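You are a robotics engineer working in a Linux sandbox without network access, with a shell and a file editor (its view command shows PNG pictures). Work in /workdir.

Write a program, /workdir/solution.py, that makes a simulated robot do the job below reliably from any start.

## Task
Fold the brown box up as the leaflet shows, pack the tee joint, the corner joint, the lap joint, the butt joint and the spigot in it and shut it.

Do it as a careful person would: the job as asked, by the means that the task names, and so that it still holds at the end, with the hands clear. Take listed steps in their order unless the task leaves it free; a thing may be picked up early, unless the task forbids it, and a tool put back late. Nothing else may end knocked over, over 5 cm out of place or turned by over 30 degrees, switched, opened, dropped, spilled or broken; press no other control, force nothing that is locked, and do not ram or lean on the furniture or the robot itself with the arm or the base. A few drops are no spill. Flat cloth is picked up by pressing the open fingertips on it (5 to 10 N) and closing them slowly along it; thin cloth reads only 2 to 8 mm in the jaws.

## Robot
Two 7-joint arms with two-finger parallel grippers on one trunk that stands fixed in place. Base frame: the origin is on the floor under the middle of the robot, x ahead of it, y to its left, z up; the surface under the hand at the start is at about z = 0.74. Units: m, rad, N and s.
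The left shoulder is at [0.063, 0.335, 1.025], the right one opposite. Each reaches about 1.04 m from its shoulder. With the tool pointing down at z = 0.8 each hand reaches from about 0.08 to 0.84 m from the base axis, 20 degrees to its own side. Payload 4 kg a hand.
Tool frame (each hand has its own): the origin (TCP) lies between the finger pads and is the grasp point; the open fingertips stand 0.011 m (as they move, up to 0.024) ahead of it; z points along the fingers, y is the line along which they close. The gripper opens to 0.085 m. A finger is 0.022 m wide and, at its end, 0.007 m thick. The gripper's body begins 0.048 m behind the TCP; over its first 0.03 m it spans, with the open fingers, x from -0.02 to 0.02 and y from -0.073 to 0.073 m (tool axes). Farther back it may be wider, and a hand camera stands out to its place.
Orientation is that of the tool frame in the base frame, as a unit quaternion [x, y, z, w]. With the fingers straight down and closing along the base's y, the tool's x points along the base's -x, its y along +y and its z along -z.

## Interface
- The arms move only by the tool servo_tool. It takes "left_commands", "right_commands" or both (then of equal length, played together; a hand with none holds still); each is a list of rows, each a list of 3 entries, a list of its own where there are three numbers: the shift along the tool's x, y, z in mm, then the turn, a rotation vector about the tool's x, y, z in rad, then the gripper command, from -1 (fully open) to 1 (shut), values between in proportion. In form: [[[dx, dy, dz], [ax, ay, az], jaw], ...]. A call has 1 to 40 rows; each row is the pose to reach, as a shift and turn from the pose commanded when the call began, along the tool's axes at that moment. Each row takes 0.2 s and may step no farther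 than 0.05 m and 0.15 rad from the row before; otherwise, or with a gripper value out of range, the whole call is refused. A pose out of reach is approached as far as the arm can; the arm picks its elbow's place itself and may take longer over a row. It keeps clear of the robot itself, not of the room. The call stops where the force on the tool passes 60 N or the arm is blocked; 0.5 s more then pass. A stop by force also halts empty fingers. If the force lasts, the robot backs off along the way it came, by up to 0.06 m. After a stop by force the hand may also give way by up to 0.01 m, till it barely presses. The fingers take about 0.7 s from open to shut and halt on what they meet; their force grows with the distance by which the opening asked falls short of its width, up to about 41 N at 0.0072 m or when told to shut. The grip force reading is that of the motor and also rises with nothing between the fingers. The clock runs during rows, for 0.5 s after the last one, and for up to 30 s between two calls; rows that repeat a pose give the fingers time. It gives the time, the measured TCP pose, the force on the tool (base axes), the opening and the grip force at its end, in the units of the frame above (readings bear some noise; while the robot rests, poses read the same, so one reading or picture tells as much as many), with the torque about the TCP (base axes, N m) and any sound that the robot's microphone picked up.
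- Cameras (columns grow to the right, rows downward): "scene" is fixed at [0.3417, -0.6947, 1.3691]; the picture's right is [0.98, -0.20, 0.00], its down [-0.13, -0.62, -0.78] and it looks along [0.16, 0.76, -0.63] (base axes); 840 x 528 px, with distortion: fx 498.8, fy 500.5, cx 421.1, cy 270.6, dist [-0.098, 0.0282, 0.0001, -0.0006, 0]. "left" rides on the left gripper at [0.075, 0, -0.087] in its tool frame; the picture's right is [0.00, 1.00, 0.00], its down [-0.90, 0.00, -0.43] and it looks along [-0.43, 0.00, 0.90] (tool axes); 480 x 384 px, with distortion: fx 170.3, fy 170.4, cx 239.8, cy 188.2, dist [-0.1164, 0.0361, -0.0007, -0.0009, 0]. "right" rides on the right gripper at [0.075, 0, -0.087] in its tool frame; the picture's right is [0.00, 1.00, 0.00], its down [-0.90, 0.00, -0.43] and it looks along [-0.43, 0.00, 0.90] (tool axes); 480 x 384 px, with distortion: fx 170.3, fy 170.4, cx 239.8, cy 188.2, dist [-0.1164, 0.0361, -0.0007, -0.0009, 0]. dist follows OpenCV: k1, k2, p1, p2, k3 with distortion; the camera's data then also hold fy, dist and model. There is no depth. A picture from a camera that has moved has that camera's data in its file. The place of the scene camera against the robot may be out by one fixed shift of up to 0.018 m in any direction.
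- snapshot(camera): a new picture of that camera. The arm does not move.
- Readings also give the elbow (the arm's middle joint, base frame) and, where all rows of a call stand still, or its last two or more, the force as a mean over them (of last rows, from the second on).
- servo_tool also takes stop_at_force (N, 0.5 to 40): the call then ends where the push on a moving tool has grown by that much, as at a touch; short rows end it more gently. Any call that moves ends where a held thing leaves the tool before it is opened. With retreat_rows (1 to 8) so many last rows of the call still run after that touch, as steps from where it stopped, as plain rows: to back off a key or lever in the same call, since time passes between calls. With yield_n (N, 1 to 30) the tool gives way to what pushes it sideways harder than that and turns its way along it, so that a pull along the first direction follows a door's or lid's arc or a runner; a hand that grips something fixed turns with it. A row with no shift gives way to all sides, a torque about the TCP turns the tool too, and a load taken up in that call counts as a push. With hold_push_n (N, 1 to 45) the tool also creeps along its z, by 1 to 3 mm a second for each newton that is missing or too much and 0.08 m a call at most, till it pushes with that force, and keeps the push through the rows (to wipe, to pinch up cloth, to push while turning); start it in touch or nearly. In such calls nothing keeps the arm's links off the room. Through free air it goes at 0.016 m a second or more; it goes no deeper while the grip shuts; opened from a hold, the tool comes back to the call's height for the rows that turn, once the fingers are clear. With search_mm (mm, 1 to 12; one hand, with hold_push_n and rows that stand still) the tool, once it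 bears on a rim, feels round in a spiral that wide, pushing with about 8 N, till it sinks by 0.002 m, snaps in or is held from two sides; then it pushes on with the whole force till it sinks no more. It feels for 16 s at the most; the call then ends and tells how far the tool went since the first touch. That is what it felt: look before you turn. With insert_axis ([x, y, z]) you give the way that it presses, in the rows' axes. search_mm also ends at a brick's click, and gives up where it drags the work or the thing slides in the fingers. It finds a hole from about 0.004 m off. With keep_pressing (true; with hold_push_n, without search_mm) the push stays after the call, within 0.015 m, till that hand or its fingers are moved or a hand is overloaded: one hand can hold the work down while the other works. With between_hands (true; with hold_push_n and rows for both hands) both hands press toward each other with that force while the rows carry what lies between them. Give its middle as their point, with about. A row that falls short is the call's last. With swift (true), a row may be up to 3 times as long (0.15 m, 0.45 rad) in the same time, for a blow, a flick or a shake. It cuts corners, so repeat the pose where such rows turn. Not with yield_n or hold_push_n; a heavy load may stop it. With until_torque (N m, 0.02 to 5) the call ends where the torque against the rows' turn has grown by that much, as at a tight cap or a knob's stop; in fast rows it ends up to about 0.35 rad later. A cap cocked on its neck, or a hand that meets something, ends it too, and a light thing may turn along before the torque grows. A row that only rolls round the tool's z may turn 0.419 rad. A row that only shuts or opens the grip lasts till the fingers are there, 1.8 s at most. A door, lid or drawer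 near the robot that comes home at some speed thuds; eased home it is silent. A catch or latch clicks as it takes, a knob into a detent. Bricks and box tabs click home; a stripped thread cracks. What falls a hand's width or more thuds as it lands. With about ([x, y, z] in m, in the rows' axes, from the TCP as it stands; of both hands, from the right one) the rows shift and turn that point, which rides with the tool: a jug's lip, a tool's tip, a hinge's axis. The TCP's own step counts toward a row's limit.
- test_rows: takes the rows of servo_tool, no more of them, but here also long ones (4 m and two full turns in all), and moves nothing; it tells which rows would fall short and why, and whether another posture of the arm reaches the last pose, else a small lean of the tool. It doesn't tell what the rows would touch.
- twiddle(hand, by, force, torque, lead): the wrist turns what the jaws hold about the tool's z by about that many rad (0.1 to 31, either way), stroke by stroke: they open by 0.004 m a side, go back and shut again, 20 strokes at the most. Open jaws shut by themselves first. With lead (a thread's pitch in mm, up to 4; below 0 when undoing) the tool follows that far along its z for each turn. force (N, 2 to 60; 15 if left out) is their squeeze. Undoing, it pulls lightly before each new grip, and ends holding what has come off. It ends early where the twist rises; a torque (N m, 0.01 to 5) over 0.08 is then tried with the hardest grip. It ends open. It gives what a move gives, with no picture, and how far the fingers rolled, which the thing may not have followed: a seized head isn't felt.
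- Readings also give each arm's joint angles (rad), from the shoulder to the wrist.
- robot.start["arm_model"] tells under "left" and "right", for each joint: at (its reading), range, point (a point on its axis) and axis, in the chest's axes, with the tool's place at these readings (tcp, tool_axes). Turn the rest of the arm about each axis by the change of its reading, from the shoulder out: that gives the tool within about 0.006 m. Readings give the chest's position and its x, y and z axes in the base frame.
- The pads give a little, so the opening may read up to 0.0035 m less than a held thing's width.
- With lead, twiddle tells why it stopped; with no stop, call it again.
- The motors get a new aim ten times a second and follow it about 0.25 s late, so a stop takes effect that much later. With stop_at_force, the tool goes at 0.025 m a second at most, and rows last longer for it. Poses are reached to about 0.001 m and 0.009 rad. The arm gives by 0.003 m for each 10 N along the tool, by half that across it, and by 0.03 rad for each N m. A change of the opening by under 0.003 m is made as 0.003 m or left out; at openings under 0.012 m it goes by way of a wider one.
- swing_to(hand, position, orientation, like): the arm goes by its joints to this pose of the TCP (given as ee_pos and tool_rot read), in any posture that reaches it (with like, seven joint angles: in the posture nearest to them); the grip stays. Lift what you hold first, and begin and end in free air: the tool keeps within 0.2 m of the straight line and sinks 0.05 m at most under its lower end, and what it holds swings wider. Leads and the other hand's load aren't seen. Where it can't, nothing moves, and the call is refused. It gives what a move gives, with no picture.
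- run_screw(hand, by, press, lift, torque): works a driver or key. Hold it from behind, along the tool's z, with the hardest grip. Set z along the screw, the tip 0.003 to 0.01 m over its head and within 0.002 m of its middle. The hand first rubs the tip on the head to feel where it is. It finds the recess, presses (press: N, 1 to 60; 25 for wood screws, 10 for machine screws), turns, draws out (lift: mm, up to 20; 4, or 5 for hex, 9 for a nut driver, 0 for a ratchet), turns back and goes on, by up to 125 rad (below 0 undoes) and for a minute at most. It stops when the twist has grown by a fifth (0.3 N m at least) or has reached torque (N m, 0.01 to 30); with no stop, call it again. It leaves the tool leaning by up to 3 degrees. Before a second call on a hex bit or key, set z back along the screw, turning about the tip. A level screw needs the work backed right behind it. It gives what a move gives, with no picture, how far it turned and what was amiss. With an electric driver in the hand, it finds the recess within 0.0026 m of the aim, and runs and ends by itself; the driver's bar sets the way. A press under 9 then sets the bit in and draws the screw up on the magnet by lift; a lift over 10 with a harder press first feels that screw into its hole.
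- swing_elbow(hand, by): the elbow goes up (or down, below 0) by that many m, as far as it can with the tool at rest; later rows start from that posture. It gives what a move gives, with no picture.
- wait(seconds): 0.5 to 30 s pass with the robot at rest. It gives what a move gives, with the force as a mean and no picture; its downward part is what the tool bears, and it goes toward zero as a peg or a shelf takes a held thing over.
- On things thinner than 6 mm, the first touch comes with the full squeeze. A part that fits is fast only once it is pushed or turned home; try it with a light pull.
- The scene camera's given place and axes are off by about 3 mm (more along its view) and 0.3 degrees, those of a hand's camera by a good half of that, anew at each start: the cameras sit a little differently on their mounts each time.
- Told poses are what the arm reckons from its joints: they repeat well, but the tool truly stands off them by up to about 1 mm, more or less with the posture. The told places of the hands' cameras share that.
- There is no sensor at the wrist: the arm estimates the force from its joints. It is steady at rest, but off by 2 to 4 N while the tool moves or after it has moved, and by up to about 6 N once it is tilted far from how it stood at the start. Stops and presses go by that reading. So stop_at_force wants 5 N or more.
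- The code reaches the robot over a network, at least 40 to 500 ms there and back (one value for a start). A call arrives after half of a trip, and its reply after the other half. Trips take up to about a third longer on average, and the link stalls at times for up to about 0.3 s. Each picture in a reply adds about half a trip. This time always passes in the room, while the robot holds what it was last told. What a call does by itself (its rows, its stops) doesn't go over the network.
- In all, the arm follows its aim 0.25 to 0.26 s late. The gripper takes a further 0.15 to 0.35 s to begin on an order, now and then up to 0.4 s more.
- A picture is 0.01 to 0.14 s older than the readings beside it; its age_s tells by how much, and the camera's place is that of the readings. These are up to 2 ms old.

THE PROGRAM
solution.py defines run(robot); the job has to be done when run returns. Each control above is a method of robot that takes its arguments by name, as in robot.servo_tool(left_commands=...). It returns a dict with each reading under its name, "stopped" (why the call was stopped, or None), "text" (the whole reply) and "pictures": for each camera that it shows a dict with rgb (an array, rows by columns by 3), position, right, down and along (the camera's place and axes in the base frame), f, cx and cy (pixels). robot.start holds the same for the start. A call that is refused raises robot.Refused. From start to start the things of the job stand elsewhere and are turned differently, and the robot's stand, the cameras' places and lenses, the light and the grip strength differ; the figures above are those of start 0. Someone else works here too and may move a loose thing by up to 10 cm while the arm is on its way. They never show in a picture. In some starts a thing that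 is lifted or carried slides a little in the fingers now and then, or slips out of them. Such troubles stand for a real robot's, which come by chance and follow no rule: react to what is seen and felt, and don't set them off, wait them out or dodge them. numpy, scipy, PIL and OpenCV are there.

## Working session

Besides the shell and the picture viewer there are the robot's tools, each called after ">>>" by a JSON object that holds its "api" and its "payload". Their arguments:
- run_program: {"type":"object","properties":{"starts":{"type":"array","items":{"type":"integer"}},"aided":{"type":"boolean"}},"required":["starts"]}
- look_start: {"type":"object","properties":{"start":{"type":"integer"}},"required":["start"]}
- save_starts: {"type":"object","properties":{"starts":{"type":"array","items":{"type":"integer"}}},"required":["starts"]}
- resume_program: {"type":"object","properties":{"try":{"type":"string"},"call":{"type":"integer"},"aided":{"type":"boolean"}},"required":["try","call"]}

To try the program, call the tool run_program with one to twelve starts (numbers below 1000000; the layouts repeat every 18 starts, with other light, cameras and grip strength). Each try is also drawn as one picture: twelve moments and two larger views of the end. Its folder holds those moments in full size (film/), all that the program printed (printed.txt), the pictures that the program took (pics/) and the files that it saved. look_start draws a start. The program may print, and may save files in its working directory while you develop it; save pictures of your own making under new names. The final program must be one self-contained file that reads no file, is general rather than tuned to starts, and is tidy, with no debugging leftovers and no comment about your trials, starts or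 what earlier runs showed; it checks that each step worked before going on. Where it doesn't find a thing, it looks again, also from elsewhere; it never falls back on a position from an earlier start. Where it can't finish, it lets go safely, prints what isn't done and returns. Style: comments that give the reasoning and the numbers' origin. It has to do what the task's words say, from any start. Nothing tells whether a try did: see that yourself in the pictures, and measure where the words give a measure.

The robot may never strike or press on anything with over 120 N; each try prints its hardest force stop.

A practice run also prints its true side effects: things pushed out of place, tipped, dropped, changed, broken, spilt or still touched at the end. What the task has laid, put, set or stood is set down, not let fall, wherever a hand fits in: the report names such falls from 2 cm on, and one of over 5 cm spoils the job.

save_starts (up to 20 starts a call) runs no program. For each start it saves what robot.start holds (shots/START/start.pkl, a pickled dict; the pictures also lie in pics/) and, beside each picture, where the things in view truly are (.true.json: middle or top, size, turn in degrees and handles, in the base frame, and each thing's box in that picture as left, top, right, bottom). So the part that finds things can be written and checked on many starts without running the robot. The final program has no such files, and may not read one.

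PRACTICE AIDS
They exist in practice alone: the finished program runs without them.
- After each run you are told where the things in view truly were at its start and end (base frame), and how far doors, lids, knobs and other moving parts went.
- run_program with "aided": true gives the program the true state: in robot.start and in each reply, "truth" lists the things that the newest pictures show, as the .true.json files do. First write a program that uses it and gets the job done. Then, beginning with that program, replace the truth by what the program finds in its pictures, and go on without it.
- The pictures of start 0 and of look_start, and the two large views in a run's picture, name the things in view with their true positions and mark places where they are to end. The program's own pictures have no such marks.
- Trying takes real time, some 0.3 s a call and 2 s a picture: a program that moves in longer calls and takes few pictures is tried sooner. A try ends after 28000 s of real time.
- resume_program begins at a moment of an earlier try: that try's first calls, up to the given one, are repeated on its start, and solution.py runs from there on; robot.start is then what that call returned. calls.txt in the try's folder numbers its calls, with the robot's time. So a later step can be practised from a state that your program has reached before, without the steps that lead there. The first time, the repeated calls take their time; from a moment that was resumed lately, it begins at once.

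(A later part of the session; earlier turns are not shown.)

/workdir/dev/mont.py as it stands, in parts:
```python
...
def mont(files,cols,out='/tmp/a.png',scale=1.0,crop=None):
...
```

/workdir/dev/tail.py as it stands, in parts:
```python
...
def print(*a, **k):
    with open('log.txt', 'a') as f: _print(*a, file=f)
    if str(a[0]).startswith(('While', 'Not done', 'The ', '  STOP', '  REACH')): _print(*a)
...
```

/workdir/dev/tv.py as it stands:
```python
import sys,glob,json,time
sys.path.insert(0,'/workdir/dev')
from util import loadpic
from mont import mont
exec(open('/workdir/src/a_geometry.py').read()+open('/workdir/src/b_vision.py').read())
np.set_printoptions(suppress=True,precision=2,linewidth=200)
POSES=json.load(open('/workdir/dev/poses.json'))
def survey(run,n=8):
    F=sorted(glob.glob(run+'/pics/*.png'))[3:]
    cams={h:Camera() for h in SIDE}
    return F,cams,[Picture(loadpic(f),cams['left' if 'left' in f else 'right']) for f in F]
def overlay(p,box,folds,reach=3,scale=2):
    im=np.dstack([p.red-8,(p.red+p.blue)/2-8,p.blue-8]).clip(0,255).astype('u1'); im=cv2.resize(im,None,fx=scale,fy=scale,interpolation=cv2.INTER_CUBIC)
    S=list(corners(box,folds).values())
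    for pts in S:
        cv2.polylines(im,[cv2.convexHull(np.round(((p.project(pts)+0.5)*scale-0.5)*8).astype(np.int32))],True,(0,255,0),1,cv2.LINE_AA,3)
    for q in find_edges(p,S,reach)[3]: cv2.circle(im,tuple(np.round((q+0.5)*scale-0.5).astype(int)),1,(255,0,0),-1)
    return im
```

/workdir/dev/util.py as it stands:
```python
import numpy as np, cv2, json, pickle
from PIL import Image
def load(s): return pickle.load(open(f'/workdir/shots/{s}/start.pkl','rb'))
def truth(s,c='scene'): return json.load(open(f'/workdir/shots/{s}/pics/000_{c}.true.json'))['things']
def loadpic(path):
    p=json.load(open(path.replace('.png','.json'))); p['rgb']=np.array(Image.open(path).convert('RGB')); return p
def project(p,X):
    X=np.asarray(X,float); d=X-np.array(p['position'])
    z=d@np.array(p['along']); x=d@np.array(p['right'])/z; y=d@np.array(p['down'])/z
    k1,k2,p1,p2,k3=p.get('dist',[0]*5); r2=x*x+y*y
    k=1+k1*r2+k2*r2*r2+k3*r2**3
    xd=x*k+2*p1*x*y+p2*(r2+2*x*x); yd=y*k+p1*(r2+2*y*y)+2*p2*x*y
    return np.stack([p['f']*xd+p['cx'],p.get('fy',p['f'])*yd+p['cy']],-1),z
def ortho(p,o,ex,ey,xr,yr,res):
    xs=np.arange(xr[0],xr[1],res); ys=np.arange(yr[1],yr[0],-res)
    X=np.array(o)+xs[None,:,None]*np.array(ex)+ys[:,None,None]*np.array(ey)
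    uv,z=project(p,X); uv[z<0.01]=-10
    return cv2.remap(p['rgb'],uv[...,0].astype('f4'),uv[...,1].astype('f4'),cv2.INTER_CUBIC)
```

>>> {"api": "run_program", "payload": {"starts": [129,133,135,139], "aided": true}}

```text
start 129: the program ran to its end; ended at 921 s after 353 calls; force stops 0; side effects: none; picture: runs/063_start129/film.png
truly, at the start (base frame, m): brown box middle [0.551, -0.069, 0.741], turned -139.0 degrees; tee joint middle [0.514, 0.184, 0.75], turned -69.0 degrees; brown box inside top [0.552, -0.07, 0.743], turned -139.0 degrees; corner joint middle [0.562, 0.364, 0.75], turned 178.0 degrees; lap joint middle [0.64, 0.183, 0.748], turned -103.0 degrees; butt joint middle [0.491, -0.397, 0.747], turned 158.0 degrees; spigot middle [0.46, -0.313, 0.75], turned 127.0 degrees; brown box right back ear middle [0.518, -0.223, 0.741], turned to 0.0 degrees (shut 90.0, open 0.0); brown box right side middle [0.456, -0.15, 0.741], turned to 0.0 degrees (shut 90.0, open 0.0); brown box right lid wing middle [0.587, -0.287, 0.741], turned to 0.0 degrees (shut 90.0, open 0.0); brown box back wall middle [0.614, -0.141, 0.741], turned to -0.0 degrees (shut 90.0, open 0.0); brown box left front ear middle [0.583, 0.087, 0.741], turned to -0.0 degrees (shut 90.0, open 0.0); brown box inner wall middle [0.454, 0.045, 0.741], turned to -0.0 degrees (shut 90.0, open 0.0); brown box lid middle [0.672, -0.21, 0.741], turned to 0.0 degrees (shut 90.0, open 0.0); brown box right front ear middle [0.392, -0.076, 0.741], turned to -0.0 degrees (shut 90.0, open 0.0); brown box wall top middle [0.471, 0.025, 0.741], turned to -0.0 degrees (shut 90.0, open 0.0)
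truly, at the end (base frame, m): brown box right lid wing middle [0.433, -0.156, 0.769], turned to 93.7 degrees (shut 90.0, open 0.0); brown box left lid wing middle [0.435, 0.035, 0.769], turned to 95.9 degrees (shut 90.0, open 0.0); brown box right side middle [0.429, -0.162, 0.766], turned to 91.2 degrees (shut 90.0, open 0.0); brown box left side middle [0.43, 0.04, 0.766], turned to 91.4 degrees (shut 90.0, open 0.0); brown box lid middle [0.436, -0.061, 0.787], turned to 94.8 degrees (shut 90.0, open 0.0); brown box wall top middle [0.361, -0.06, 0.79], turned to 81.7 degrees (shut 90.0, open 0.0); brown box back wall middle [0.502, -0.061, 0.766], turned to 87.5 degrees (shut 90.0, open 0.0); brown box inner wall middle [0.365, -0.06, 0.767], turned to 97.4 degrees (shut 90.0, open 0.0); brown box front wall middle [0.357, -0.06, 0.766], turned to 89.5 degrees (shut 90.0, open 0.0)
truly, parts that move: brown box right back ear turns from 90 (shut) to 0 (open) degrees: 0 at the start, -60.6 to 172 on the way, 89.5 at the end; brown box right side turns from 90 (shut) to 0 (open) degrees: 0 at the start, -0.1 to 155.2 on the way, 91.2 at the end; brown box right lid wing turns from 90 (shut) to 0 (open) degrees: 0 at the start, 0 to 157.4 on the way, 93.7 at the end; brown box back wall turns from 90 (shut) to 0 (open) degrees: -0 at the start, -0.2 to 90.5 on the way, 87.5 at the end; brown box left front ear turns from 90 (shut) to 0 (open) degrees: -0 at the start, -64.5 to 172 on the way, 89.6 at the end; brown box inner wall turns from 90 (shut) to 0 (open) degrees: -0 at the start, -0.1 to 136.2 on the way, 97.4 at the end; brown box lid turns from 90 (shut) to 0 (open) degrees: 0 at the start, -3.8 to 94.8 on the way, 94.8 at the end; brown box right front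 ear turns from 90 (shut) to 0 (open) degrees: -0 at the start, -60.6 to 172 on the way, 89.6 at the end
  STOP 114 stopped in row 4 (right hand): the held thing left the tool; the commanded pose is now the measured one
  REACH 146 left hand out of reach, approa row 1 (row 1: the arm can't take that pose from this posture; short by 0.0 m and 0.052 rad)
While packing: the sample is no longer where it was

start 133: the program ran to its end; ended at 1005 s after 464 calls; force stops 0; side effects: corner joint was let fall 5 cm into its place; picture: runs/063_start133/film.png
truly, at the start (base frame, m): brown box middle [0.562, -0.051, 0.741], turned 76.0 degrees; tee joint middle [0.687, 0.141, 0.75], turned 90.0 degrees; brown box inside top [0.56, -0.051, 0.743], turned 76.0 degrees; corner joint middle [0.577, 0.23, 0.75], turned -91.0 degrees; lap joint middle [0.727, 0.284, 0.748], turned -115.0 degrees; butt joint middle [0.575, -0.299, 0.747], turned 91.0 degrees; spigot middle [0.704, -0.315, 0.75], turned -10.0 degrees; brown box left side middle [0.532, -0.173, 0.741], turned to 0.0 degrees (shut 90.0, open 0.0); brown box left back ear middle [0.439, -0.15, 0.741], turned to 0.0 degrees (shut 90.0, open 0.0); brown box left front ear middle [0.626, -0.197, 0.741], turned to -0.0 degrees (shut 90.0, open 0.0); brown box left lid wing middle [0.351, -0.117, 0.741], turned to 0.0 degrees (shut 90.0, open 0.0); brown box right back ear middle [0.5, 0.093, 0.741], turned to 0.0 degrees (shut 90.0, open 0.0); brown box right lid wing middle [0.406, 0.106, 0.741], turned to 0.0 degrees (shut 90.0, open 0.0); brown box back wall middle [0.469, -0.028, 0.741], turned to -0.0 degrees (shut 90.0, open 0.0); brown box front wall middle [0.655, -0.074, 0.741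], turned to -0.0 degrees (shut 90.0, open 0.0); brown box right side middle [0.592, 0.071, 0.741], turned to -0.0 degrees (shut 90.0, open 0.0)
truly, at the end (base frame, m): brown box middle [0.436, -0.062, 0.741], turned -90.0 degrees; tee joint middle [0.84, 0.073, 0.75], turned 149.0 degrees; brown box inside top [0.438, -0.062, 0.743], turned -90.0 degrees; corner joint middle [0.406, -0.13, 0.753], turned 79.0 degrees; lap joint middle [0.47, -0.016, 0.751], turned 90.0 degrees; butt joint middle [0.468, -0.109, 0.75], turned -90.0 degrees; spigot middle [0.444, -0.061, 0.753], turned 4.0 degrees; brown box lid flap middle [0.64, -0.062, 0.884], turned to 50.2 degrees (shut 90.0, open 0.0); brown box right lid wing middle [0.581, -0.158, 0.835], turned to 94.9 degrees (shut 90.0, open 0.0); brown box left lid wing middle [0.582, 0.033, 0.835], turned to 96.2 degrees (shut 90.0, open 0.0); brown box lid middle [0.592, -0.062, 0.82], turned to -1.2 degrees (shut 90.0, open 0.0); brown box wall top middle [0.368, -0.062, 0.79], turned to 83.1 degrees (shut 90.0, open 0.0); brown box right back ear middle [0.505, -0.136, 0.765], turned to 88.0 degrees (shut 90.0, open 0.0); brown box right side middle [0.436, -0.163, 0.766], turned to 91.5 degrees (shut 90.0, open 0.0); brown box left side middle [0.436, 0.039, 0.766], turned to 91.5 degrees (shut 90.0, open 0.0); brown box back wall middle [0.525, -0.062, 0.758], turned to 43.7 degrees (shut 90.0, open 0.0)
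truly, parts that move: brown box left side turns from 90 (shut) to 0 (open) degrees: 0 at the start, -0.1 to 155.5 on the way, 91.5 at the end; brown box left back ear turns from 90 (shut) to 0 (open) degrees: 0 at the start, -61.5 to 172 on the way, 89.1 at the end; brown box left front ear turns from 90 (shut) to 0 (open) degrees: -0 at the start, -61.5 to 172 on the way, 89.6 at the end; brown box left lid wing turns from 90 (shut) to 0 (open) degrees: 0 at the start, 0 to 161.7 on the way, 96.2 at the end; brown box right back ear turns from 90 (shut) to 0 (open) degrees: 0 at the start, -65.5 to 170.8 on the way, 88 at the end; brown box right lid wing turns from 90 (shut) to 0 (open) degrees: 0 at the start, 0 to 159.9 on the way, 94.9 at the end; brown box back wall turns from 90 (shut) to 0 (open) degrees: -0 at the start, -0.2 to 43.7 on the way, 43.7 at the end; brown box front wall turns from 90 (shut) to 0 (open) degrees: -0 at the start, -0.3 to 90.7 on the way, 89.5 at the end
While making room: the left hand reads 0 mm, not 34 to 48
  STOP 133 stopped in row 4 (right hand): the held thing left the tool; the commanded pose is now the measured one
While packing: the left hand reads 0 mm, not 31 to 45
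  STOP 271 stopped in row 3 (left hand): the held thing left the tool; the commanded pose is now the measured one
  STOP 302 stopped in row 8 (left hand): the held thing left the tool; the commanded pose is now the measured one
While packing the corner joint: the sample has slipped out
While packing: the corner joint is not in the box
  STOP 339 stopped in row 27 (left hand): the held thing left the tool; the commanded pose is now the measured one
While packing the corner joint: the sample has slipped out
  STOP 353 stopped in row 22 (left hand): the held thing left the tool; the commanded pose is now the measured one
While packing the lap joint: the sample has slipped out
While packing: the lap joint is not in the box
Not done: packing the tee joint

start 135: the program ran to its end; ended at 749 s after 315 calls; force stops 0; side effects: none; picture: runs/063_start135/film.png
truly, at the start (base frame, m): brown box middle [0.379, 0.058, 0.741], turned -81.0 degrees; tee joint middle [0.424, 0.241, 0.75], turned 169.0 degrees; brown box inside top [0.381, 0.058, 0.743], turned -81.0 degrees; corner joint middle [0.381, 0.438, 0.75], turned -117.0 degrees; lap joint middle [0.348, 0.322, 0.748], turned -30.0 degrees; butt joint middle [0.28, -0.177, 0.747], turned -64.0 degrees; spigot middle [0.539, -0.2, 0.75], turned -90.0 degrees; brown box right back ear middle [0.493, -0.052, 0.741], turned to 0.0 degrees (shut 90.0, open 0.0); brown box right side middle [0.398, -0.066, 0.741], turned to 0.0 degrees (shut 90.0, open 0.0); brown box back wall middle [0.474, 0.072, 0.741], turned to -0.0 degrees (shut 90.0, open 0.0); brown box right lid wing middle [0.584, -0.027, 0.741], turned to 0.0 degrees (shut 90.0, open 0.0); brown box right front ear middle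 [0.302, -0.081, 0.741], turned to -0.0 degrees (shut 90.0, open 0.0); brown box lid middle [0.563, 0.086, 0.741], turned to -0.0 degrees (shut 90.0, open 0.0); brown box front wall middle [0.285, 0.043, 0.741], turned to -0.0 degrees (shut 90.0, open 0.0); brown box wall top middle [0.258, 0.039, 0.741], turned to -0.0 degrees (shut 90.0, open 0.0); brown box inner wall middle [0.231, 0.035, 0.741], turned to -0.0 degrees (shut 90.0, open 0.0)
truly, at the end (base frame, m): brown box left lid wing middle [0.39, 0.038, 0.769], turned to 95.0 degrees (shut 90.0, open 0.0); brown box right lid wing middle [0.389, -0.153, 0.769], turned to 94.2 degrees (shut 90.0, open 0.0); brown box left side middle [0.385, 0.043, 0.766], turned to 91.4 degrees (shut 90.0, open 0.0); brown box right side middle [0.384, -0.159, 0.766], turned to 91.4 degrees (shut 90.0, open 0.0); brown box lid middle [0.392, -0.058, 0.787], turned to 94.8 degrees (shut 90.0, open 0.0); brown box wall top middle [0.316, -0.057, 0.79], turned to 84.4 degrees (shut 90.0, open 0.0); brown box inner wall middle [0.32, -0.057, 0.767], turned to 94.8 degrees (shut 90.0, open 0.0); brown box lid flap middle [0.325, -0.057, 0.764], turned to 84.8 degrees (shut 90.0, open 0.0); brown box back wall middle [0.457, -0.058, 0.766], turned to 87.5 degrees (shut 90.0, open 0.0); brown box front wall middle [0.313, -0.057, 0.766], turned to 89.4 degrees (shut 90.0, open 0.0)
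truly, parts that move: brown box right back ear turns from 90 (shut) to 0 (open) degrees: 0 at the start, -60.4 to 172 on the way, 89.5 at the end; brown box right side turns from 90 (shut) to 0 (open) degrees: 0 at the start, -0.1 to 155.2 on the way, 91.4 at the end; brown box back wall turns from 90 (shut) to 0 (open) degrees: -0 at the start, -0.1 to 90.5 on the way, 87.5 at the end; brown box right lid wing turns from 90 (shut) to 0 (open) degrees: 0 at the start, 0 to 159.4 on the way, 94.2 at the end; brown box right front ear turns from 90 (shut) to 0 (open) degrees: -0 at the start, -60.5 to 172 on the way, 89.6 at the end; brown box lid turns from 90 (shut) to 0 (open) degrees: -0 at the start, -8.3 to 94.8 on the way, 94.8 at the end; brown box front wall turns from 90 (shut) to 0 (open) degrees: -0 at the start, -0.3 to 90.7 on the way, 89.4 at the end; brown box wall top turns from 90 (shut) to 0 (open) degrees: -0 at the start, -0.2 to 95 on the way, 84.4 at the end
  STOP 307 stopped in row 6 (left hand): the held thing left the tool; the commanded pose is now the measured one

start 139: the program ran to its end; ended at 786 s after 323 calls; force stops 0; side effects: none; picture: runs/063_start139/film.png
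truly, at the start (base frame, m): brown box middle [0.368, 0.04, 0.741], turned -81.0 degrees; tee joint middle [0.368, 0.4, 0.75], turned 153.0 degrees; brown box inside top [0.37, 0.04, 0.743], turned -81.0 degrees; corner joint middle [0.481, 0.282, 0.75], turned 172.0 degrees; lap joint middle [0.326, 0.286, 0.748], turned -68.0 degrees; butt joint middle [0.228, -0.176, 0.747], turned 149.0 degrees; spigot middle [0.407, -0.243, 0.75], turned 151.0 degrees; brown box right back ear middle [0.482, -0.069, 0.741], turned to 0.0 degrees (shut 90.0, open 0.0); brown box right lid wing middle [0.573, -0.044, 0.741], turned to 0.0 degrees (shut 90.0, open 0.0); brown box right side middle [0.388, -0.084, 0.741], turned to 0.0 degrees (shut 90.0, open 0.0); brown box left lid wing middle [0.536, 0.184, 0.741], turned to 0.0 degrees (shut 90.0, open 0.0); brown box back wall middle [0.462, 0.055, 0.741], turned to -0.0 degrees (shut 90.0, open 0.0); brown box lid middle [0.552, 0.07, 0.741], turned to -0.0 degrees (shut 90.0, open 0.0); brown box left back ear middle [0.442, 0.179, 0.741], turned to 0.0 degrees (shut 90.0, open 0.0); brown box right front ear middle [0.292, -0.1, 0.741], turned to -0.0 degrees (shut 90.0, open 0.0); brown box lid flap middle [0.637, 0.083, 0.741], turned to 0.0 degrees (shut 90.0, open 0.0)
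truly, at the end (base frame, m): brown box inside top [0.376, -0.06, 0.743], turned -91.0 degrees; brown box right lid wing middle [0.378, -0.155, 0.769], turned to 95.1 degrees (shut 90.0, open 0.0); brown box left lid wing middle [0.379, 0.035, 0.769], turned to 95.5 degrees (shut 90.0, open 0.0); brown box right side middle [0.373, -0.161, 0.766], turned to 91.4 degrees (shut 90.0, open 0.0); brown box left side middle [0.375, 0.041, 0.766], turned to 91.4 degrees (shut 90.0, open 0.0); brown box lid middle [0.381, -0.06, 0.787], turned to 94.6 degrees (shut 90.0, open 0.0); brown box wall top middle [0.305, -0.059, 0.79], turned to 85.2 degrees (shut 90.0, open 0.0); brown box inner wall middle [0.309, -0.059, 0.766], turned to 93.9 degrees (shut 90.0, open 0.0); brown box lid flap middle [0.314, -0.059, 0.765], turned to 85.0 degrees (shut 90.0, open 0.0); brown box back wall middle [0.446, -0.061, 0.766], turned to 87.5 degrees (shut 90.0, open 0.0); brown box front wall middle [0.302, -0.059, 0.766], turned to 89.4 degrees (shut 90.0, open 0.0); leaflet middle [0.816, 0.086, 0.873], turned -91.0 degrees
truly, parts that move: brown box right back ear turns from 90 (shut) to 0 (open) degrees: 0 at the start, -65.2 to 172 on the way, 89.5 at the end; brown box right lid wing turns from 90 (shut) to 0 (open) degrees: 0 at the start, 0 to 160 on the way, 95.1 at the end; brown box right side turns from 90 (shut) to 0 (open) degrees: 0 at the start, 0 to 156.6 on the way, 91.4 at the end; brown box left lid wing turns from 90 (shut) to 0 (open) degrees: 0 at the start, 0 to 160.5 on the way, 95.5 at the end; brown box back wall turns from 90 (shut) to 0 (open) degrees: -0 at the start, -0.1 to 90.5 on the way, 87.5 at the end; brown box lid turns from 90 (shut) to 0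 (open) degrees: -0 at the start, -0 to 94.6 on the way, 94.6 at the end; brown box left back ear turns from 90 (shut) to 0 (open) degrees: 0 at the start, -66.1 to 172 on the way, 89.5 at the end; brown box right front ear turns from 90 (shut) to 0 (open) degrees: -0 at the start, -65.3 to 171.9 on the way, 89.6 at the end
  STOP 315 stopped in row 6 (left hand): the held thing left the tool; the commanded pose is now the measured one
```

```bash
cd /workdir; cat runs/063_start133/log.txt | cut -c1-220; echo; cat runs/063_start129/log.txt | cut -c1-200
```

```text
== place_blank 0 real 0
survey 17 [562.4 -51.9 739.8] 165.9 edge 385.0 leaflet 865.0 [ 577. -302.] [581. 231.] [687. 142.] [ 703. -313.] [732. 287.]
  moved 22-31 corner [577. 230.] [599. 313. 750.] 
While making room: the left hand reads 0 mm, not 34 to 48
  moved 33-40 tee jo [687. 141.] [758. 122. 750.] 
survey 50 [562.3 -52.1 739.8] 165.9 edge 385.0 leaflet 865.0 [ 577. -302.] [604. 315.] [ 703. -313.] [732. 287.]
look 54 t=99 [562.3 -51.1] 166.1  n 261 0 | err [ 0.3 -0.1] 0.1  
look 62 t=122 [594.4 -50.6] 119.5  n 314 0 | err [-0.6  0.4] -0.5  
  moved 62-69 tee jo [758. 122.] [790. 110. 750.] 
look 70 t=146 [528.2 -44.1] 52.0  n 280 0 | err [0.2 0.9] 0.0  
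  moved 70-77 tee jo [790. 110.] [836.  74. 750.] 
look 78 t=168 [516.5   1.5] -0.2  n 262 0 | err [1.5 0.5] -0.2  
== fold_sides 78 real 143
look 89 t=202 [517.    1.3] -0.1 right side=94 n 276 3 | err [1.  0.3] -0.1  rs=93 rbe=-36 rfe=-36
look 100 t=237 [517.6   1.4] -0.1 left side=95 n 275 6 | err [1.6 0.4] -0.1  rs=93 rbe=-36 rfe=-36 ls=92 lbe=-33 lfe=-33
== fold_all_ears 100 real 206
look 112 t=259 [518.3  -0.2] 0.0 left front ear=76 left back ear=91 n 278 4 | err [ 2.3 -0.2] 0.0  rs=93 rbe=-36 rfe=-36 ls=80 lbe=89 lfe=89
look 124 t=280 [518.6  -0.5] 0.1 right front ear=80 right back ear=89 n 282 0 | err [ 1.6 -0.5] 0.1  rs=87 rbe=88 rfe=88 ls=80 lbe=89 lfe=89
look 130 t=288 [517.7   0.9] -0.0  n 329 0 | err [ 1.7 -0.1] -0.0  rs=92 rbe=88 rfe=88 ls=92 lbe=89 lfe=89
== fold_front 130 real 256
  STOP 133 stopped in row 4 (right hand): the held thing left the tool; the commanded pose is now the measured one
look 146 t=321 [517.8   2.4] 0.4 front=33 inner=0 n 307 0 | err [ 1.8 -0.6] -0.6  front=37 inner=57 rs=92 rbe=88 rfe=88 ls=92 lbe=89 lfe=89
== latch 146 real 293
  HEARD 165 click, click
look 175 t=390 [508.2  -5. ] -5.9 front=87 n 386 0 | err [1.2 0. ] 0.1  front=89 rim=92 inner=87 rs=92 rbe=87 rfe=90 ls=92 lbe=89 lfe=90
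== crease_lid 175 real 371
look 184 t=406 [410.3 -59.4] -0.1  n 267 0 | err [1.3 0.6] -0.1  front=89 rim=92 inner=87 rs=92 rbe=87 rfe=90 ls=92 lbe=89 lfe=90
look 194 t=425 [408.9 -57.6] -0.5 flap=53 n 260 0 | err [0.9 1.4] -0.5  front=89 rim=92 inner=87 flap=50 rs=92 rbe=87 rfe=90 ls=92 lbe=89 lfe=90
look 206 t=456 [408.8 -57.9] -0.4 right wing=97 n 287 0 | err [0.8 1.1] -0.4  front=89 rim=92 inner=87 flap=50 rs=92 rbe=87 rfe=90 rw=95 ls=92 lbe=89 lfe=90
  aim off left [-0.9  0.3 -1.6  0.1  0.1  0.2  0. ]
look 218 t=487 [408.5 -57.9] -0.5 left wing=98 n 321 0 | err [0.5 1.1] -0.5  front=89 rim=92 inner=87 flap=50 rs=92 rbe=87 rfe=90 rw=95 ls=92 lbe=89 lfe=90 lw=96
== fold_back 218 real 465
look 227 t=502 [436.3 -60.6] -0.0  n 358 0 | err [1.3 0.4] -0.0  front=89 rim=92 inner=87 flap=50 rs=92 rbe=87 rfe=90 rw=95 ls=92 lbe=89 lfe=90 lw=96
look 240 t=552 [437.9 -61.3] -0.2 back=44 n 334 0 | err [1.9 0.7] -0.2  front=89 rim=92 inner=87 flap=50 rs=92 rbe=88 rfe=90 rw=95 ls=92 lbe=89 lfe=90 lw=96
== pack_all 240 real 539
survey 252 [439.3 -62.1 739.8] -0.3 edge 385.0 leaflet 865.0 [ 578. -300.] [604. 315.] [ 703. -313.] [733. 287.]
While packing: the left hand reads 0 mm, not 31 to 45
  STOP 271 stopped in row 3 (left hand): the held thing left the tool; the commanded pose is now the measured one
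survey 284 [439.3 -62.1 739.8] -0.3 edge 385.0 leaflet 865.0 [ 578. -300.] [606. 316.] [ 703. -313.] [732. 287.]
  STOP 302 stopped in row 8 (left hand): the held thing left the tool; the commanded pose is now the measured one
While packing the corner joint: the sample has slipped out
  moved 298-307 corner [601. 314.] [567. 275. 750.] 
While packing: the corner joint is not in the box
survey 321 [439.4 -62.2 739.8] -0.3 edge 385.0 leaflet 865.0 [ 578. -300.] [569. 276.] [ 703. -313.] [732. 287.]
  STOP 339 stopped in row 27 (left hand): the held thing left the tool; the commanded pose is now the measured one
While packing the corner joint: the sample has slipped out
  moved 335-344 corner [567. 275.] [ 406. -130.  753.] 
  STOP 353 stopped in row 22 (left hand): the held thing left the tool; the commanded pose is now the measured one
While packing the lap joint: the sample has slipped out
  moved 349-358 lap jo [727. 284.] [469. 121. 748.] 
While packing: the lap joint is not in the box
survey 372 [439.2 -62.3 739.8] -0.3 edge 385.0 leaflet 865.0 [469. 123.] [ 578. -300.] [ 703. -313.]
  moved 383-392 lap jo [469. 121.] [470. -16. 751.] 
  moved 394-403 butt j [ 575. -299.] [ 468. -109.  750.] 
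  moved 405-414 spigot [ 704. -315.] [444. -61. 753.] 
survey 426 [439.4 -62.4 739.8] -0.3 edge 385.0 leaflet 865.0
survey 438 [439.4 -62.3 739.8] -0.3 edge 385.0 leaflet 865.0
survey 450 [439.3 -62.2 739.8] -0.3 edge 385.0 leaflet 865.0
survey 462 [439.4 -62.4 739.8] -0.3 edge 385.0 leaflet 865.0
Not done: packing the tee joint 
real 907

== place_blank 0 real 0
survey 17 [551.3 -68.8 740. ] -49.4 edge 385.0 leaflet 915.0 [ 460. -309.] [ 492. -402.] [515. 186.] [563. 370.] [645. 185.]
  moved 22-31 tee jo [514. 184.] [482. 310. 750.] 
  moved 33-42 lap jo [640. 183.] [677. 216. 748.] 
look 43 t=93 [551.4 -69.1] -49.4  n 358 0 | err [ 0.4 -0.1] -0.4  
look 51 t=118 [528.   45.5] -51.9  n 348 0 | err [ 0.  -0.5] 0.1  
look 59 t=143 [516.9  -0.8] -0.1  n 248 0 | err [0.9 0.2] -0.1  
== fold_sides 59 real 114
look 70 t=182 [517.1  -1.4] -0.0 right side=96 n 282 2 | err [ 0.1 -1.4] -0.0  rs=92 rbe=-33 rfe=-33
look 81 t=220 [517.4  -1. ] -0.1 left side=96 n 267 5 | err [0.4 0. ] -0.1  rs=92 rbe=-33 rfe=-33 ls=93 lbe=-35 lfe=-35
== fold_all_ears 81 real 183
look 93 t=245 [517.9  -2. ] 0.1 left front ear=83 left back ear=88 n 267 4 | err [ 0.9 -0. ] 0.1  rs=92 rbe=-33 rfe=-33 ls=81 lbe=91 lfe=90
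look 105 t=271 [517.9  -2.2] 0.2 right front ear=83 right back ear=88 n 269 0 | err [ 0.9 -0.2] 0.2  rs=83 rbe=90 rfe=90 ls=81 lbe=91 lfe=90
look 111 t=281 [517.6  -2.7] 0.1  n 325 0 | err [ 0.6 -0.7] 0.1  rs=91 rbe=90 rfe=90 ls=92 lbe=91 lfe=90
== fold_front 111 real 238
  STOP 114 stopped in row 4 (right hand): the held thing left the tool; the commanded pose is now the measured one
  aim off left [ 0.5 -0.8 -1.6  0.1  0.2 -0.   0. ]
look 127 t=319 [516.3   0.2] 0.4 front=35 inner=0 n 317 1 | err [0.3 0.2] 0.4  front=37 inner=58 rs=91 rbe=90 rfe=90 ls=92 lbe=90 lfe=90
== latch 127 real 276
  HEARD 142 click, click
  REACH 146 left hand out of reach, approa row 1 (row 1: the arm can't take that pose from this posture; short by 0.0 m and 0.052 rad)
  aim off left [ 9.5  0.1 -0.1  0.2 -0.   0.   0. ]
look 152 t=386 [520.3  -2.5] -0.9 front=89 n 390 0 | err [ 1.3 -0.5] 0.1  front=89 rim=93 inner=86 rs=91 rbe=90 rfe=90 ls=92 lbe=90 lfe=90
== crease_lid 152 real 343
look 161 t=404 [410.  -59.4] 0.0  n 255 0 | err [ 1.  -0.4] 0.0  front=89 rim=93 inner=86 rs=91 rbe=90 rfe=90 ls=92 lbe=90 lfe=90
look 171 t=426 [409.3 -58.3] -0.3 flap=55 n 241 0 | err [ 1.3 -0.3] -0.3  front=89 rim=93 inner=86 flap=51 rs=91 rbe=90 rfe=90 ls=92 lbe=90 lfe=90
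  aim off right [ 1.6  0.3  0.7  0.2  0.3 -0.1  0. ]
look 183 t=461 [409. -58.] -0.3 right wing=96 n 276 0 | err [ 1. -0.] -0.3  front=89 rim=93 inner=86 flap=51 rs=91 rbe=90 rfe=90 rw=94 ls=92 lbe=90 lfe=90
look 195 t=496 [409.  -58.2] -0.3 left wing=99 n 314 0 | err [ 1.  -0.2] -0.3  front=89 rim=93 inner=86 flap=51 rs=91 rbe=90 rfe=90 rw=94 ls=92 lbe=90 lfe=90 lw=96
== fold_back 195 real 450
look 204 t=513 [435.1 -59.6] 0.2  n 344 0 | err [ 1.1 -0.6] 0.2  front=89 rim=93 inner=86 flap=51 rs=91 rbe=90 rfe=90 rw=94 ls=92 lbe=90 lfe=90 lw=96
look 217 t=568 [434.8 -60. ] -0.3 back=44 n 327 0 | err [1.8 0. ] -0.3  front=89 rim=93 inner=86 flap=50 rs=91 rbe=90 rfe=90 rw=94 ls=91 lbe=90 lfe=90 lw=96
== pack_all 217 real 529
survey 229 [437.8 -59.9 740. ] -0.6 edge 385.0 leaflet 915.0 [ 459. -309.] [483. 310.] [ 492. -402.] [564. 370.] [681. 218.]
  moved 246-255 tee jo [482. 310.] [411. -14. 753.] 
While packing: the sample is no longer where it was
survey 275 [437.6 -59.9 740. ] -0.5 edge 385.0 leaflet 915.0 [ 460. -309.] [ 493. -402.] [563. 370.] [681. 218.]
  moved 289-298 corner [562. 364.] [ 411. -106.  753.] 
  moved 300-309 lap jo [677. 216.] [470. -14. 751.] 
  moved 311-320 butt j [ 491. -397.] [ 466. -106.  750.] 
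  moved 322-331 spigot [ 460. -313.] [442. -60. 753.] 
look 335 t=860 [434.9 -60.3] -0.3 back=43 n 319 0 | err [ 1.9 -0.3] -0.3  front=89 rim=84 inner=95 back=44 flap=50 rs=91 rbe=90 rfe=90 rw=94 ls=91 lbe=90 lfe=90 lw=96
== shut 335 real 756
  moved 335-352 corner [ 411. -106.] [ 407. -106.  753.] 
  moved 335-352 lap jo [470. -14.] [466. -15. 751.] 
  moved 335-352 butt j [ 466. -106.] [ 462. -107.  750.] 
  moved 335-352 spigot [442. -60.] [438. -60. 753.] 
look 353 t=920 [429.1 -60.7] -0.4 lid=93 n 254 0 | err [0.1 0.3] -0.4  front=89 rim=82 inner=97 back=88 lid=95 flap=50 rs=91 rbe=90 rfe=90 rw=94 ls=91 lbe=90 lfe=90 lw=96
real 833
```

View /workdir/runs/063_start133/film.png

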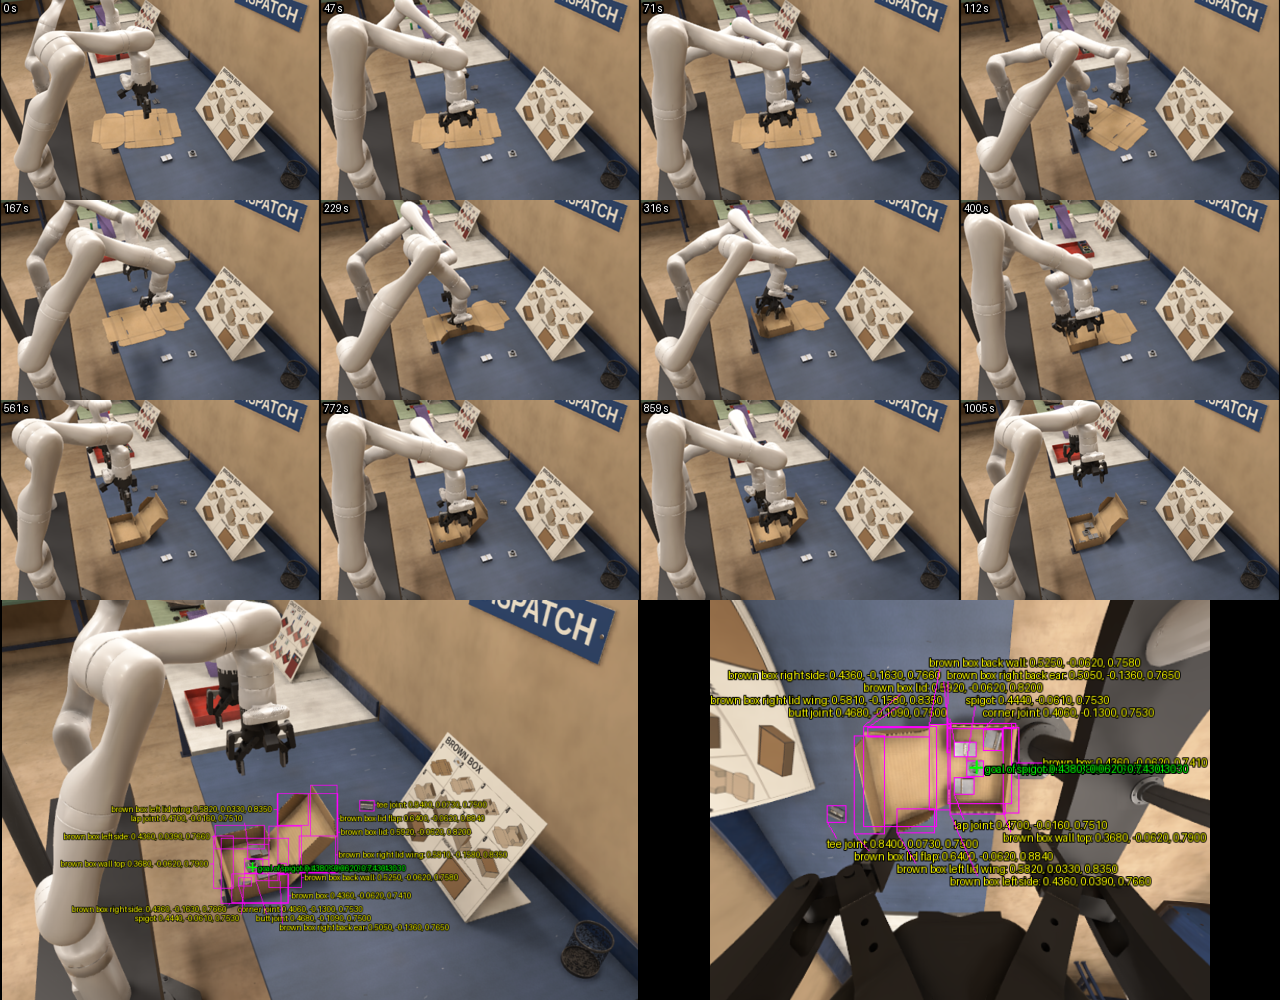

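```bash
cd /workdir; ls runs/063_start133 | head -30; sed -n '34,42p;266,273p;298,304p;335,341p;349,355p' runs/063_start133/calls.txt | cut -c1-260; ls runs/063_start133/pics | sed -n '1,200p' | grep png | tr '\n' ' '; python3 - <<'E'
import json,glob
f=sorted(glob.glob('/workdir/shots/*/pics/*scene*.true.json'))[0]
for t in json.load(open(f)):
    if not t['name'].startswith('brown'): print(t)
E
```

```text
calls.txt
film
film.png
log.txt
looks.json
pics
printed.txt
solution.py
state_crease_lid.z
state_fold_all_ears.z
state_fold_back.z
state_fold_front.z
state_fold_sides.z
state_latch.z
state_pack_all.z
34 67.5 s servo_tool
35 68.9 s servo_tool
36 70.9 s servo_tool
37 73.3 s servo_tool
38 77.3 s servo_tool
39 85.1 s servo_tool
40 85.2 s snapshot
41 85.3 s snapshot
42 88.8 s servo_tool
266 607.1 s snapshot
267 609.2 s servo_tool
268 610.6 s servo_tool
269 612.6 s servo_tool
270 615.0 s servo_tool
271 616.0 s servo_tool
272 619.6 s servo_tool
273 627.4 s servo_tool
298 673.9 s snapshot
299 676.0 s servo_tool
300 677.5 s servo_tool
301 679.6 s servo_tool
302 681.6 s servo_tool
303 684.0 s servo_tool
304 687.6 s servo_tool
335 753.0 s snapshot
336 755.0 s servo_tool
337 756.5 s servo_tool
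338 758.4 s servo_tool
339 764.5 s servo_tool
340 766.9 s servo_tool
341 770.5 s servo_tool
349 782.9 s snapshot
350 785.0 s servo_tool
351 786.4 s servo_tool
352 788.0 s servo_tool
353 792.9 s servo_tool
354 795.3 s servo_tool
355 798.7 s servo_tool
000_left.png 000_right.png 000_scene.png 006_right.png 007_left.png 009_right.png 010_left.png 013_right.png 014_left.png 016_right.png 017_left.png 025_left.png 027_left.png 039_left.png 042_left.png 052_right.png 053_left.png 055_right.png 056_left.png 059_right.png 060_left.png 062_right.png 063_left.png 067_right.png 068_left.png 078_right.png 079_left.png 089_right.png 090_left.png 099_right.png 100_left.png 112_right.png 113_left.png 125_right.png 126_left.png 139_right.png 140_left.png 152_right.png 153_left.png 159_right.png 160_left.png 177_right.png 178_left.png 209_right.png 210_left.png 219_right.png 220_left.png 230_right.png 231_left.png 243_right.png 244_left.png 256_right.png 257_left.png 266_right.png 267_left.png 280_right.png 281_left.png 284_right.png 285_left.png 287_right.png 288_left.png 290_right.png 291_left.png 293_right.png 294_left.png 297_right.png 300_left.png 304_right.png 307_left.png 309_left.png 318_right.png 319_left.png 321_right.png 322_left.png 324_right.png 325_left.png 327_right.png 328_left.png 331_right.png 334_left.png 338_right.png 341_left.png 343_left.png 352_left.png 357_right.png 358_left.png 360_right.png 361_left.png 363_right.png 364_left.png 366_right.png 367_left.png 370_right.png 374_left.png 377_right.png 380_left.png 382_left.png 392_left.png 395_left.png 397_left.png Traceback (most recent call last):
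  File "<stdin>", line 4, in <module>
TypeError: string indices must be integers, not 'str'
```

```bash
cd /workdir; python3 - <<'E'
import json,glob
f=sorted(glob.glob('/workdir/shots/*/pics/*scene*.true.json'))[0]
d=json.load(open(f)); print(d.keys())
for k,v in d.items():
    if isinstance(v,list):
        for t in v:
            if isinstance(t,dict) and not t['name'].startswith('brown'): print(t)
E
cat dev/t9.py; cat dev/mont.py; cat runs/063_start133/printed.txt | head -20
```

```text
dict_keys(['time_s', 'things'])
{'name': 'tee joint', 'centre': [0.466, 0.426, 0.75], 'size': [0.04, 0.04, 0.02], 'yaw': 27.0, 'tilt': 0, 'foot_top_z': [0.74, 0.76], 'box': [368, 177, 389, 191]}
{'name': 'corner joint', 'centre': [0.557, 0.215, 0.75], 'size': [0.04, 0.032, 0.02], 'yaw': -56.0, 'tilt': 0, 'foot_top_z': [0.74, 0.76], 'box': [419, 213, 442, 233]}
{'name': 'lap joint', 'centre': [0.472, 0.324, 0.748], 'size': [0.04, 0.048, 0.016], 'yaw': 4.0, 'tilt': 0, 'foot_top_z': [0.74, 0.756], 'box': [376, 194, 396, 212]}
{'name': 'butt joint', 'centre': [0.445, -0.354, 0.747], 'size': [0.032, 0.05, 0.015], 'yaw': -83.0, 'tilt': 0, 'foot_top_z': [0.74, 0.755], 'box': [420, 440, 462, 477]}
{'name': 'spigot', 'centre': [0.453, -0.209, 0.75], 'size': [0.038, 0.038, 0.02], 'yaw': -157.0, 'tilt': 0, 'foot_top_z': [0.74, 0.76], 'box': [408, 366, 441, 393]}
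"""t9.py RUN n_hand ...: Patch at the point under the camera (or TCP with *)"""
exec(open('/workdir/dev/tv.py').read())
d=glob.glob('/workdir/runs/'+sys.argv[1]+'*')[0]+'/'; L=json.load(open(d+'looks.json'))[-1]
cams={h:Camera() for h in SIDE}
for h,(t,c,m) in L['cams'].items(): cams[h].table,cams[h].card,cams[h].mount=t,c,np.array(m); print(h,t,c)
out=[]
for n in sys.argv[2:]:
    f=glob.glob(d+'pics/'+n.strip('t')+'_*.png')[0]; raw=loadpic(f); p=Picture(raw,cams['left' if 'left' in f else 'right'])
    c=p.position if 't' not in n else p.position+p.axes@[0,30,110.8]
    fr=Frame(c[0],c[1],739.5,0); pa=Patch(p,fr,60)
    x,y=np.meshgrid(*[np.arange(-60,61.)]*2); px=p.project(fr.world(np.stack([x,y,x*0+8],-1)))
    from util import project
    uv,_=project(raw,fr.world(np.stack([x,y,x*0+8],-1))/1000); rgb=cv2.remap(raw['rgb'],uv[...,0].astype('f4'),uv[...,1].astype('f4'),cv2.INTER_LINEAR)
    w=np.nan_to_num(sample(p.warmth(),px)); W=cv2.applyColorMap(np.uint8(np.clip(w*255+20,0,255)),cv2.COLORMAP_TURBO)[...,::-1].copy()
    cv2.drawContours(W,cv2.findContours(pa.steel,cv2.RETR_EXTERNAL,cv2.CHAIN_APPROX_NONE)[0],-1,(0,0,0))
    out.append(np.vstack([rgb,W])); print(n,[(s.frame.origin[:2].round(),round(s.width),round(s.length),round(s.frame.heading),s.tube) for s in pa.samples()])
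mont(out,6,scale=1.7)
import sys,glob,numpy as np
from PIL import Image, ImageDraw
def mont(files,cols,out='/tmp/a.png',scale=1.0,crop=None):
    ims=[]
    for f in files:
        im=Image.open(f).convert('RGB') if isinstance(f,str) else Image.fromarray(f)
        if crop: im=im.crop(crop)
        im=im.resize((int(im.width*scale),int(im.height*scale)),Image.LANCZOS)
        if isinstance(f,str): ImageDraw.Draw(im).text((3,3),f.split('/')[-1][:-4],fill=(255,255,0))
        ims.append(im)
    w=max(i.width for i in ims); h=max(i.height for i in ims)
    M=Image.new('RGB',(w*cols,h*((len(ims)+cols-1)//cols)))
    for k,i in enumerate(ims): M.paste(i,(k%cols*w,k//cols*h))
    M.save(out)
While making room: the left hand reads 0 mm, not 34 to 48
  STOP 133 stopped in row 4 (right hand): the held thing left the tool; the commanded pose is now the measured one
While packing: the left hand reads 0 mm, not 31 to 45
  STOP 271 stopped in row 3 (left hand): the held thing left the tool; the commanded pose is now the measured one
  STOP 302 stopped in row 8 (left hand): the held thing left the tool; the commanded pose is now the measured one
While packing the corner joint: the sample has slipped out
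While packing: the corner joint is not in the box
  STOP 339 stopped in row 27 (left hand): the held thing left the tool; the commanded pose is now the measured one
While packing the corner joint: the sample has slipped out
  STOP 353 stopped in row 22 (left hand): the held thing left the tool; the commanded pose is now the measured one
While packing the lap joint: the sample has slipped out
While packing: the lap joint is not in the box
Not done: packing the tee joint 
```

```bash
cd /workdir; grep -n snapshot runs/063_start133/calls.txt | awk '{printf "%s ", $1}' | sed 's/[0-9]*://g'; echo; python3 - <<'E'
import sys; sys.path.insert(0,'/workdir/dev')
from mont import mont
d='/workdir/runs/063_start133/pics/'
mont([d+x+'.png' for x in '039_left 042_left 307_left 309_left 341_left 343_left 382_left 392_left 395_left'.split()],3,scale=0.9)
E
```

```text
4 5 7 8 10 11 13 14 20 22 31 33 40 41 43 44 46 47 49 50 53 54 61 62 69 70 77 78 88 89 99 100 111 112 123 124 129 130 145 146 174 175 183 184 193 194 205 206 217 218 226 227 239 240 242 243 245 246 248 249 251 252 255 258 261 264 266 274 275 277 278 280 281 283 284 287 290 293 296 298 307 311 312 314 315 317 318 320 321 324 327 330 333 335 344 347 349 358 362 363 365 366 368 369 371 372 375 378 381 383 392 394 403 405 414 416 417 419 420 422 423 425 426 428 429 431 432 434 435 437 438 440 441 443 444 446 447 449 450 452 453 455 456 458 459 461 462 
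```

View /tmp/a.png

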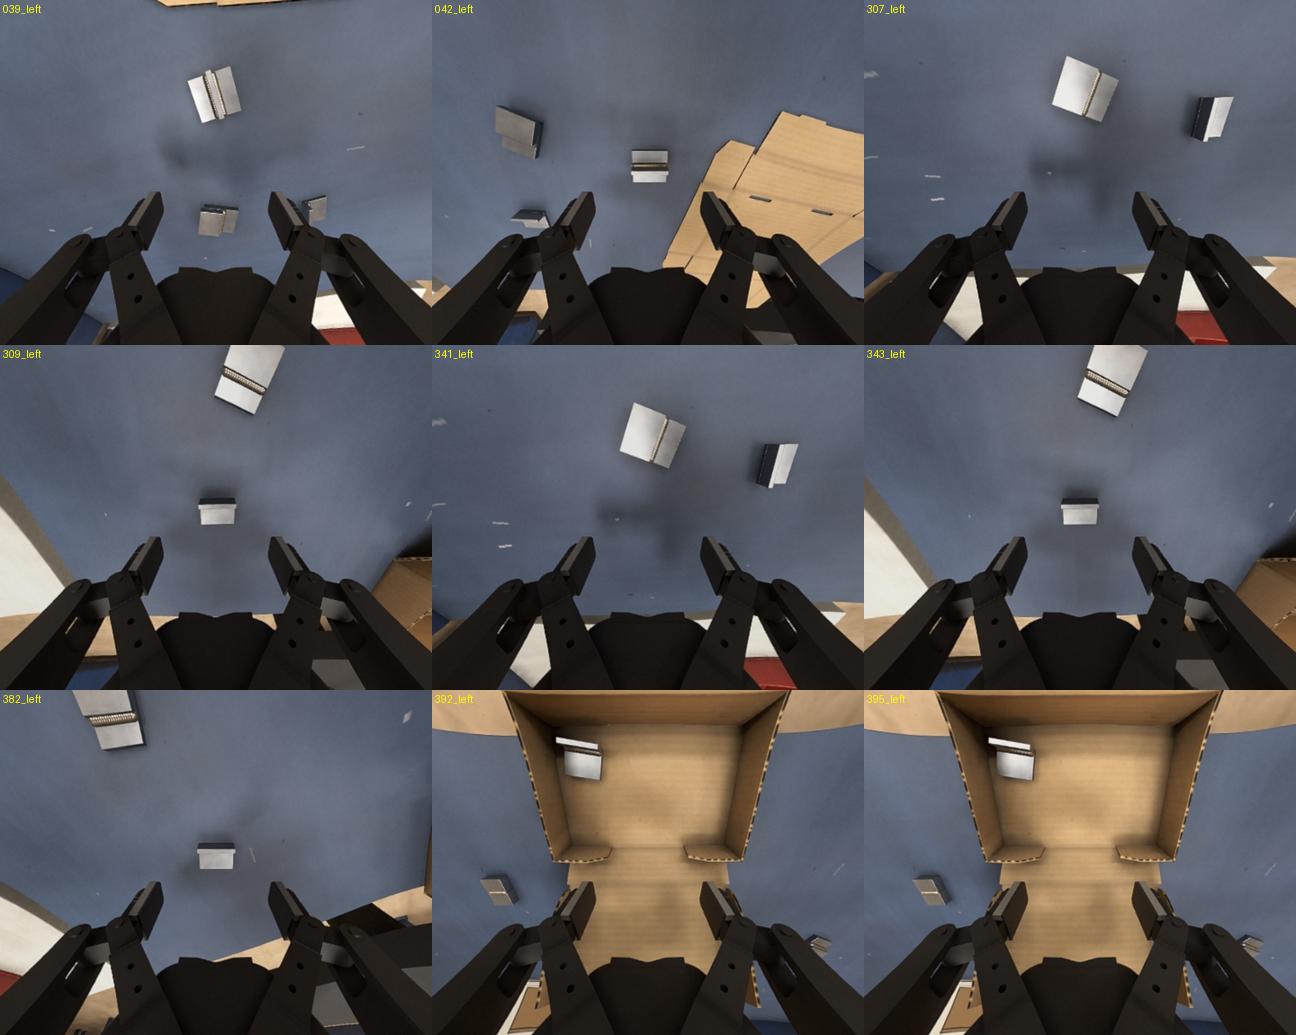

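```bash
cd /workdir; cat dev/tv.py; python3 - <<'E'
import glob,json,numpy as np
# list inspect pictures: camera looking straight down is (tool down) at low height
for d in sorted(glob.glob('/workdir/runs/063*')):
    out=[]
    for f in sorted(glob.glob(d+'/pics/*.json')):
        if 'true' in f: continue
        j=json.load(open(f))
        if 'position' in j and 0.88<j['position'][2]<0.905: out.append(f.split('/')[-1][:3]+':%d'%(j['position'][2]*1000))
    print(d,' '.join(out))
E
```

```text
import sys,glob,json,time
sys.path.insert(0,'/workdir/dev')
from util import loadpic
from mont import mont
exec(open('/workdir/src/a_geometry.py').read()+open('/workdir/src/b_vision.py').read())
np.set_printoptions(suppress=True,precision=2,linewidth=200)
POSES=json.load(open('/workdir/dev/poses.json'))
def survey(run,n=8):
    F=sorted(glob.glob(run+'/pics/*.png'))[3:]
    cams={h:Camera() for h in SIDE}
    return F,cams,[Picture(loadpic(f),cams['left' if 'left' in f else 'right']) for f in F]
def overlay(p,box,folds,reach=3,scale=2):
    im=np.dstack([p.red-8,(p.red+p.blue)/2-8,p.blue-8]).clip(0,255).astype('u1'); im=cv2.resize(im,None,fx=scale,fy=scale,interpolation=cv2.INTER_CUBIC)
    S=list(corners(box,folds).values())
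    for pts in S:
        cv2.polylines(im,[cv2.convexHull(np.round(((p.project(pts)+0.5)*scale-0.5)*8).astype(np.int32))],True,(0,255,0),1,cv2.LINE_AA,3)
    for q in find_edges(p,S,reach)[3]: cv2.circle(im,tuple(np.round((q+0.5)*scale-0.5).astype(int)),1,(255,0,0),-1)
    return im
/workdir/runs/063_start129 027:897 041:897 276:896 279:897 282:897 285:897 289:897 325:897 328:897 331:897 334:896
/workdir/runs/063_start133 025:897 039:897 297:896 300:898 304:897 307:897 331:896 334:897 338:897 341:897 370:897 374:896 377:897 380:897 424:897 427:897 430:897
/workdir/runs/063_start135 025:897 040:897 054:897 265:897 268:897 272:896 275:897 278:896 292:904
/workdir/runs/063_start139 026:896 040:897 253:896 256:896 260:896 263:896 266:897 333:896
```

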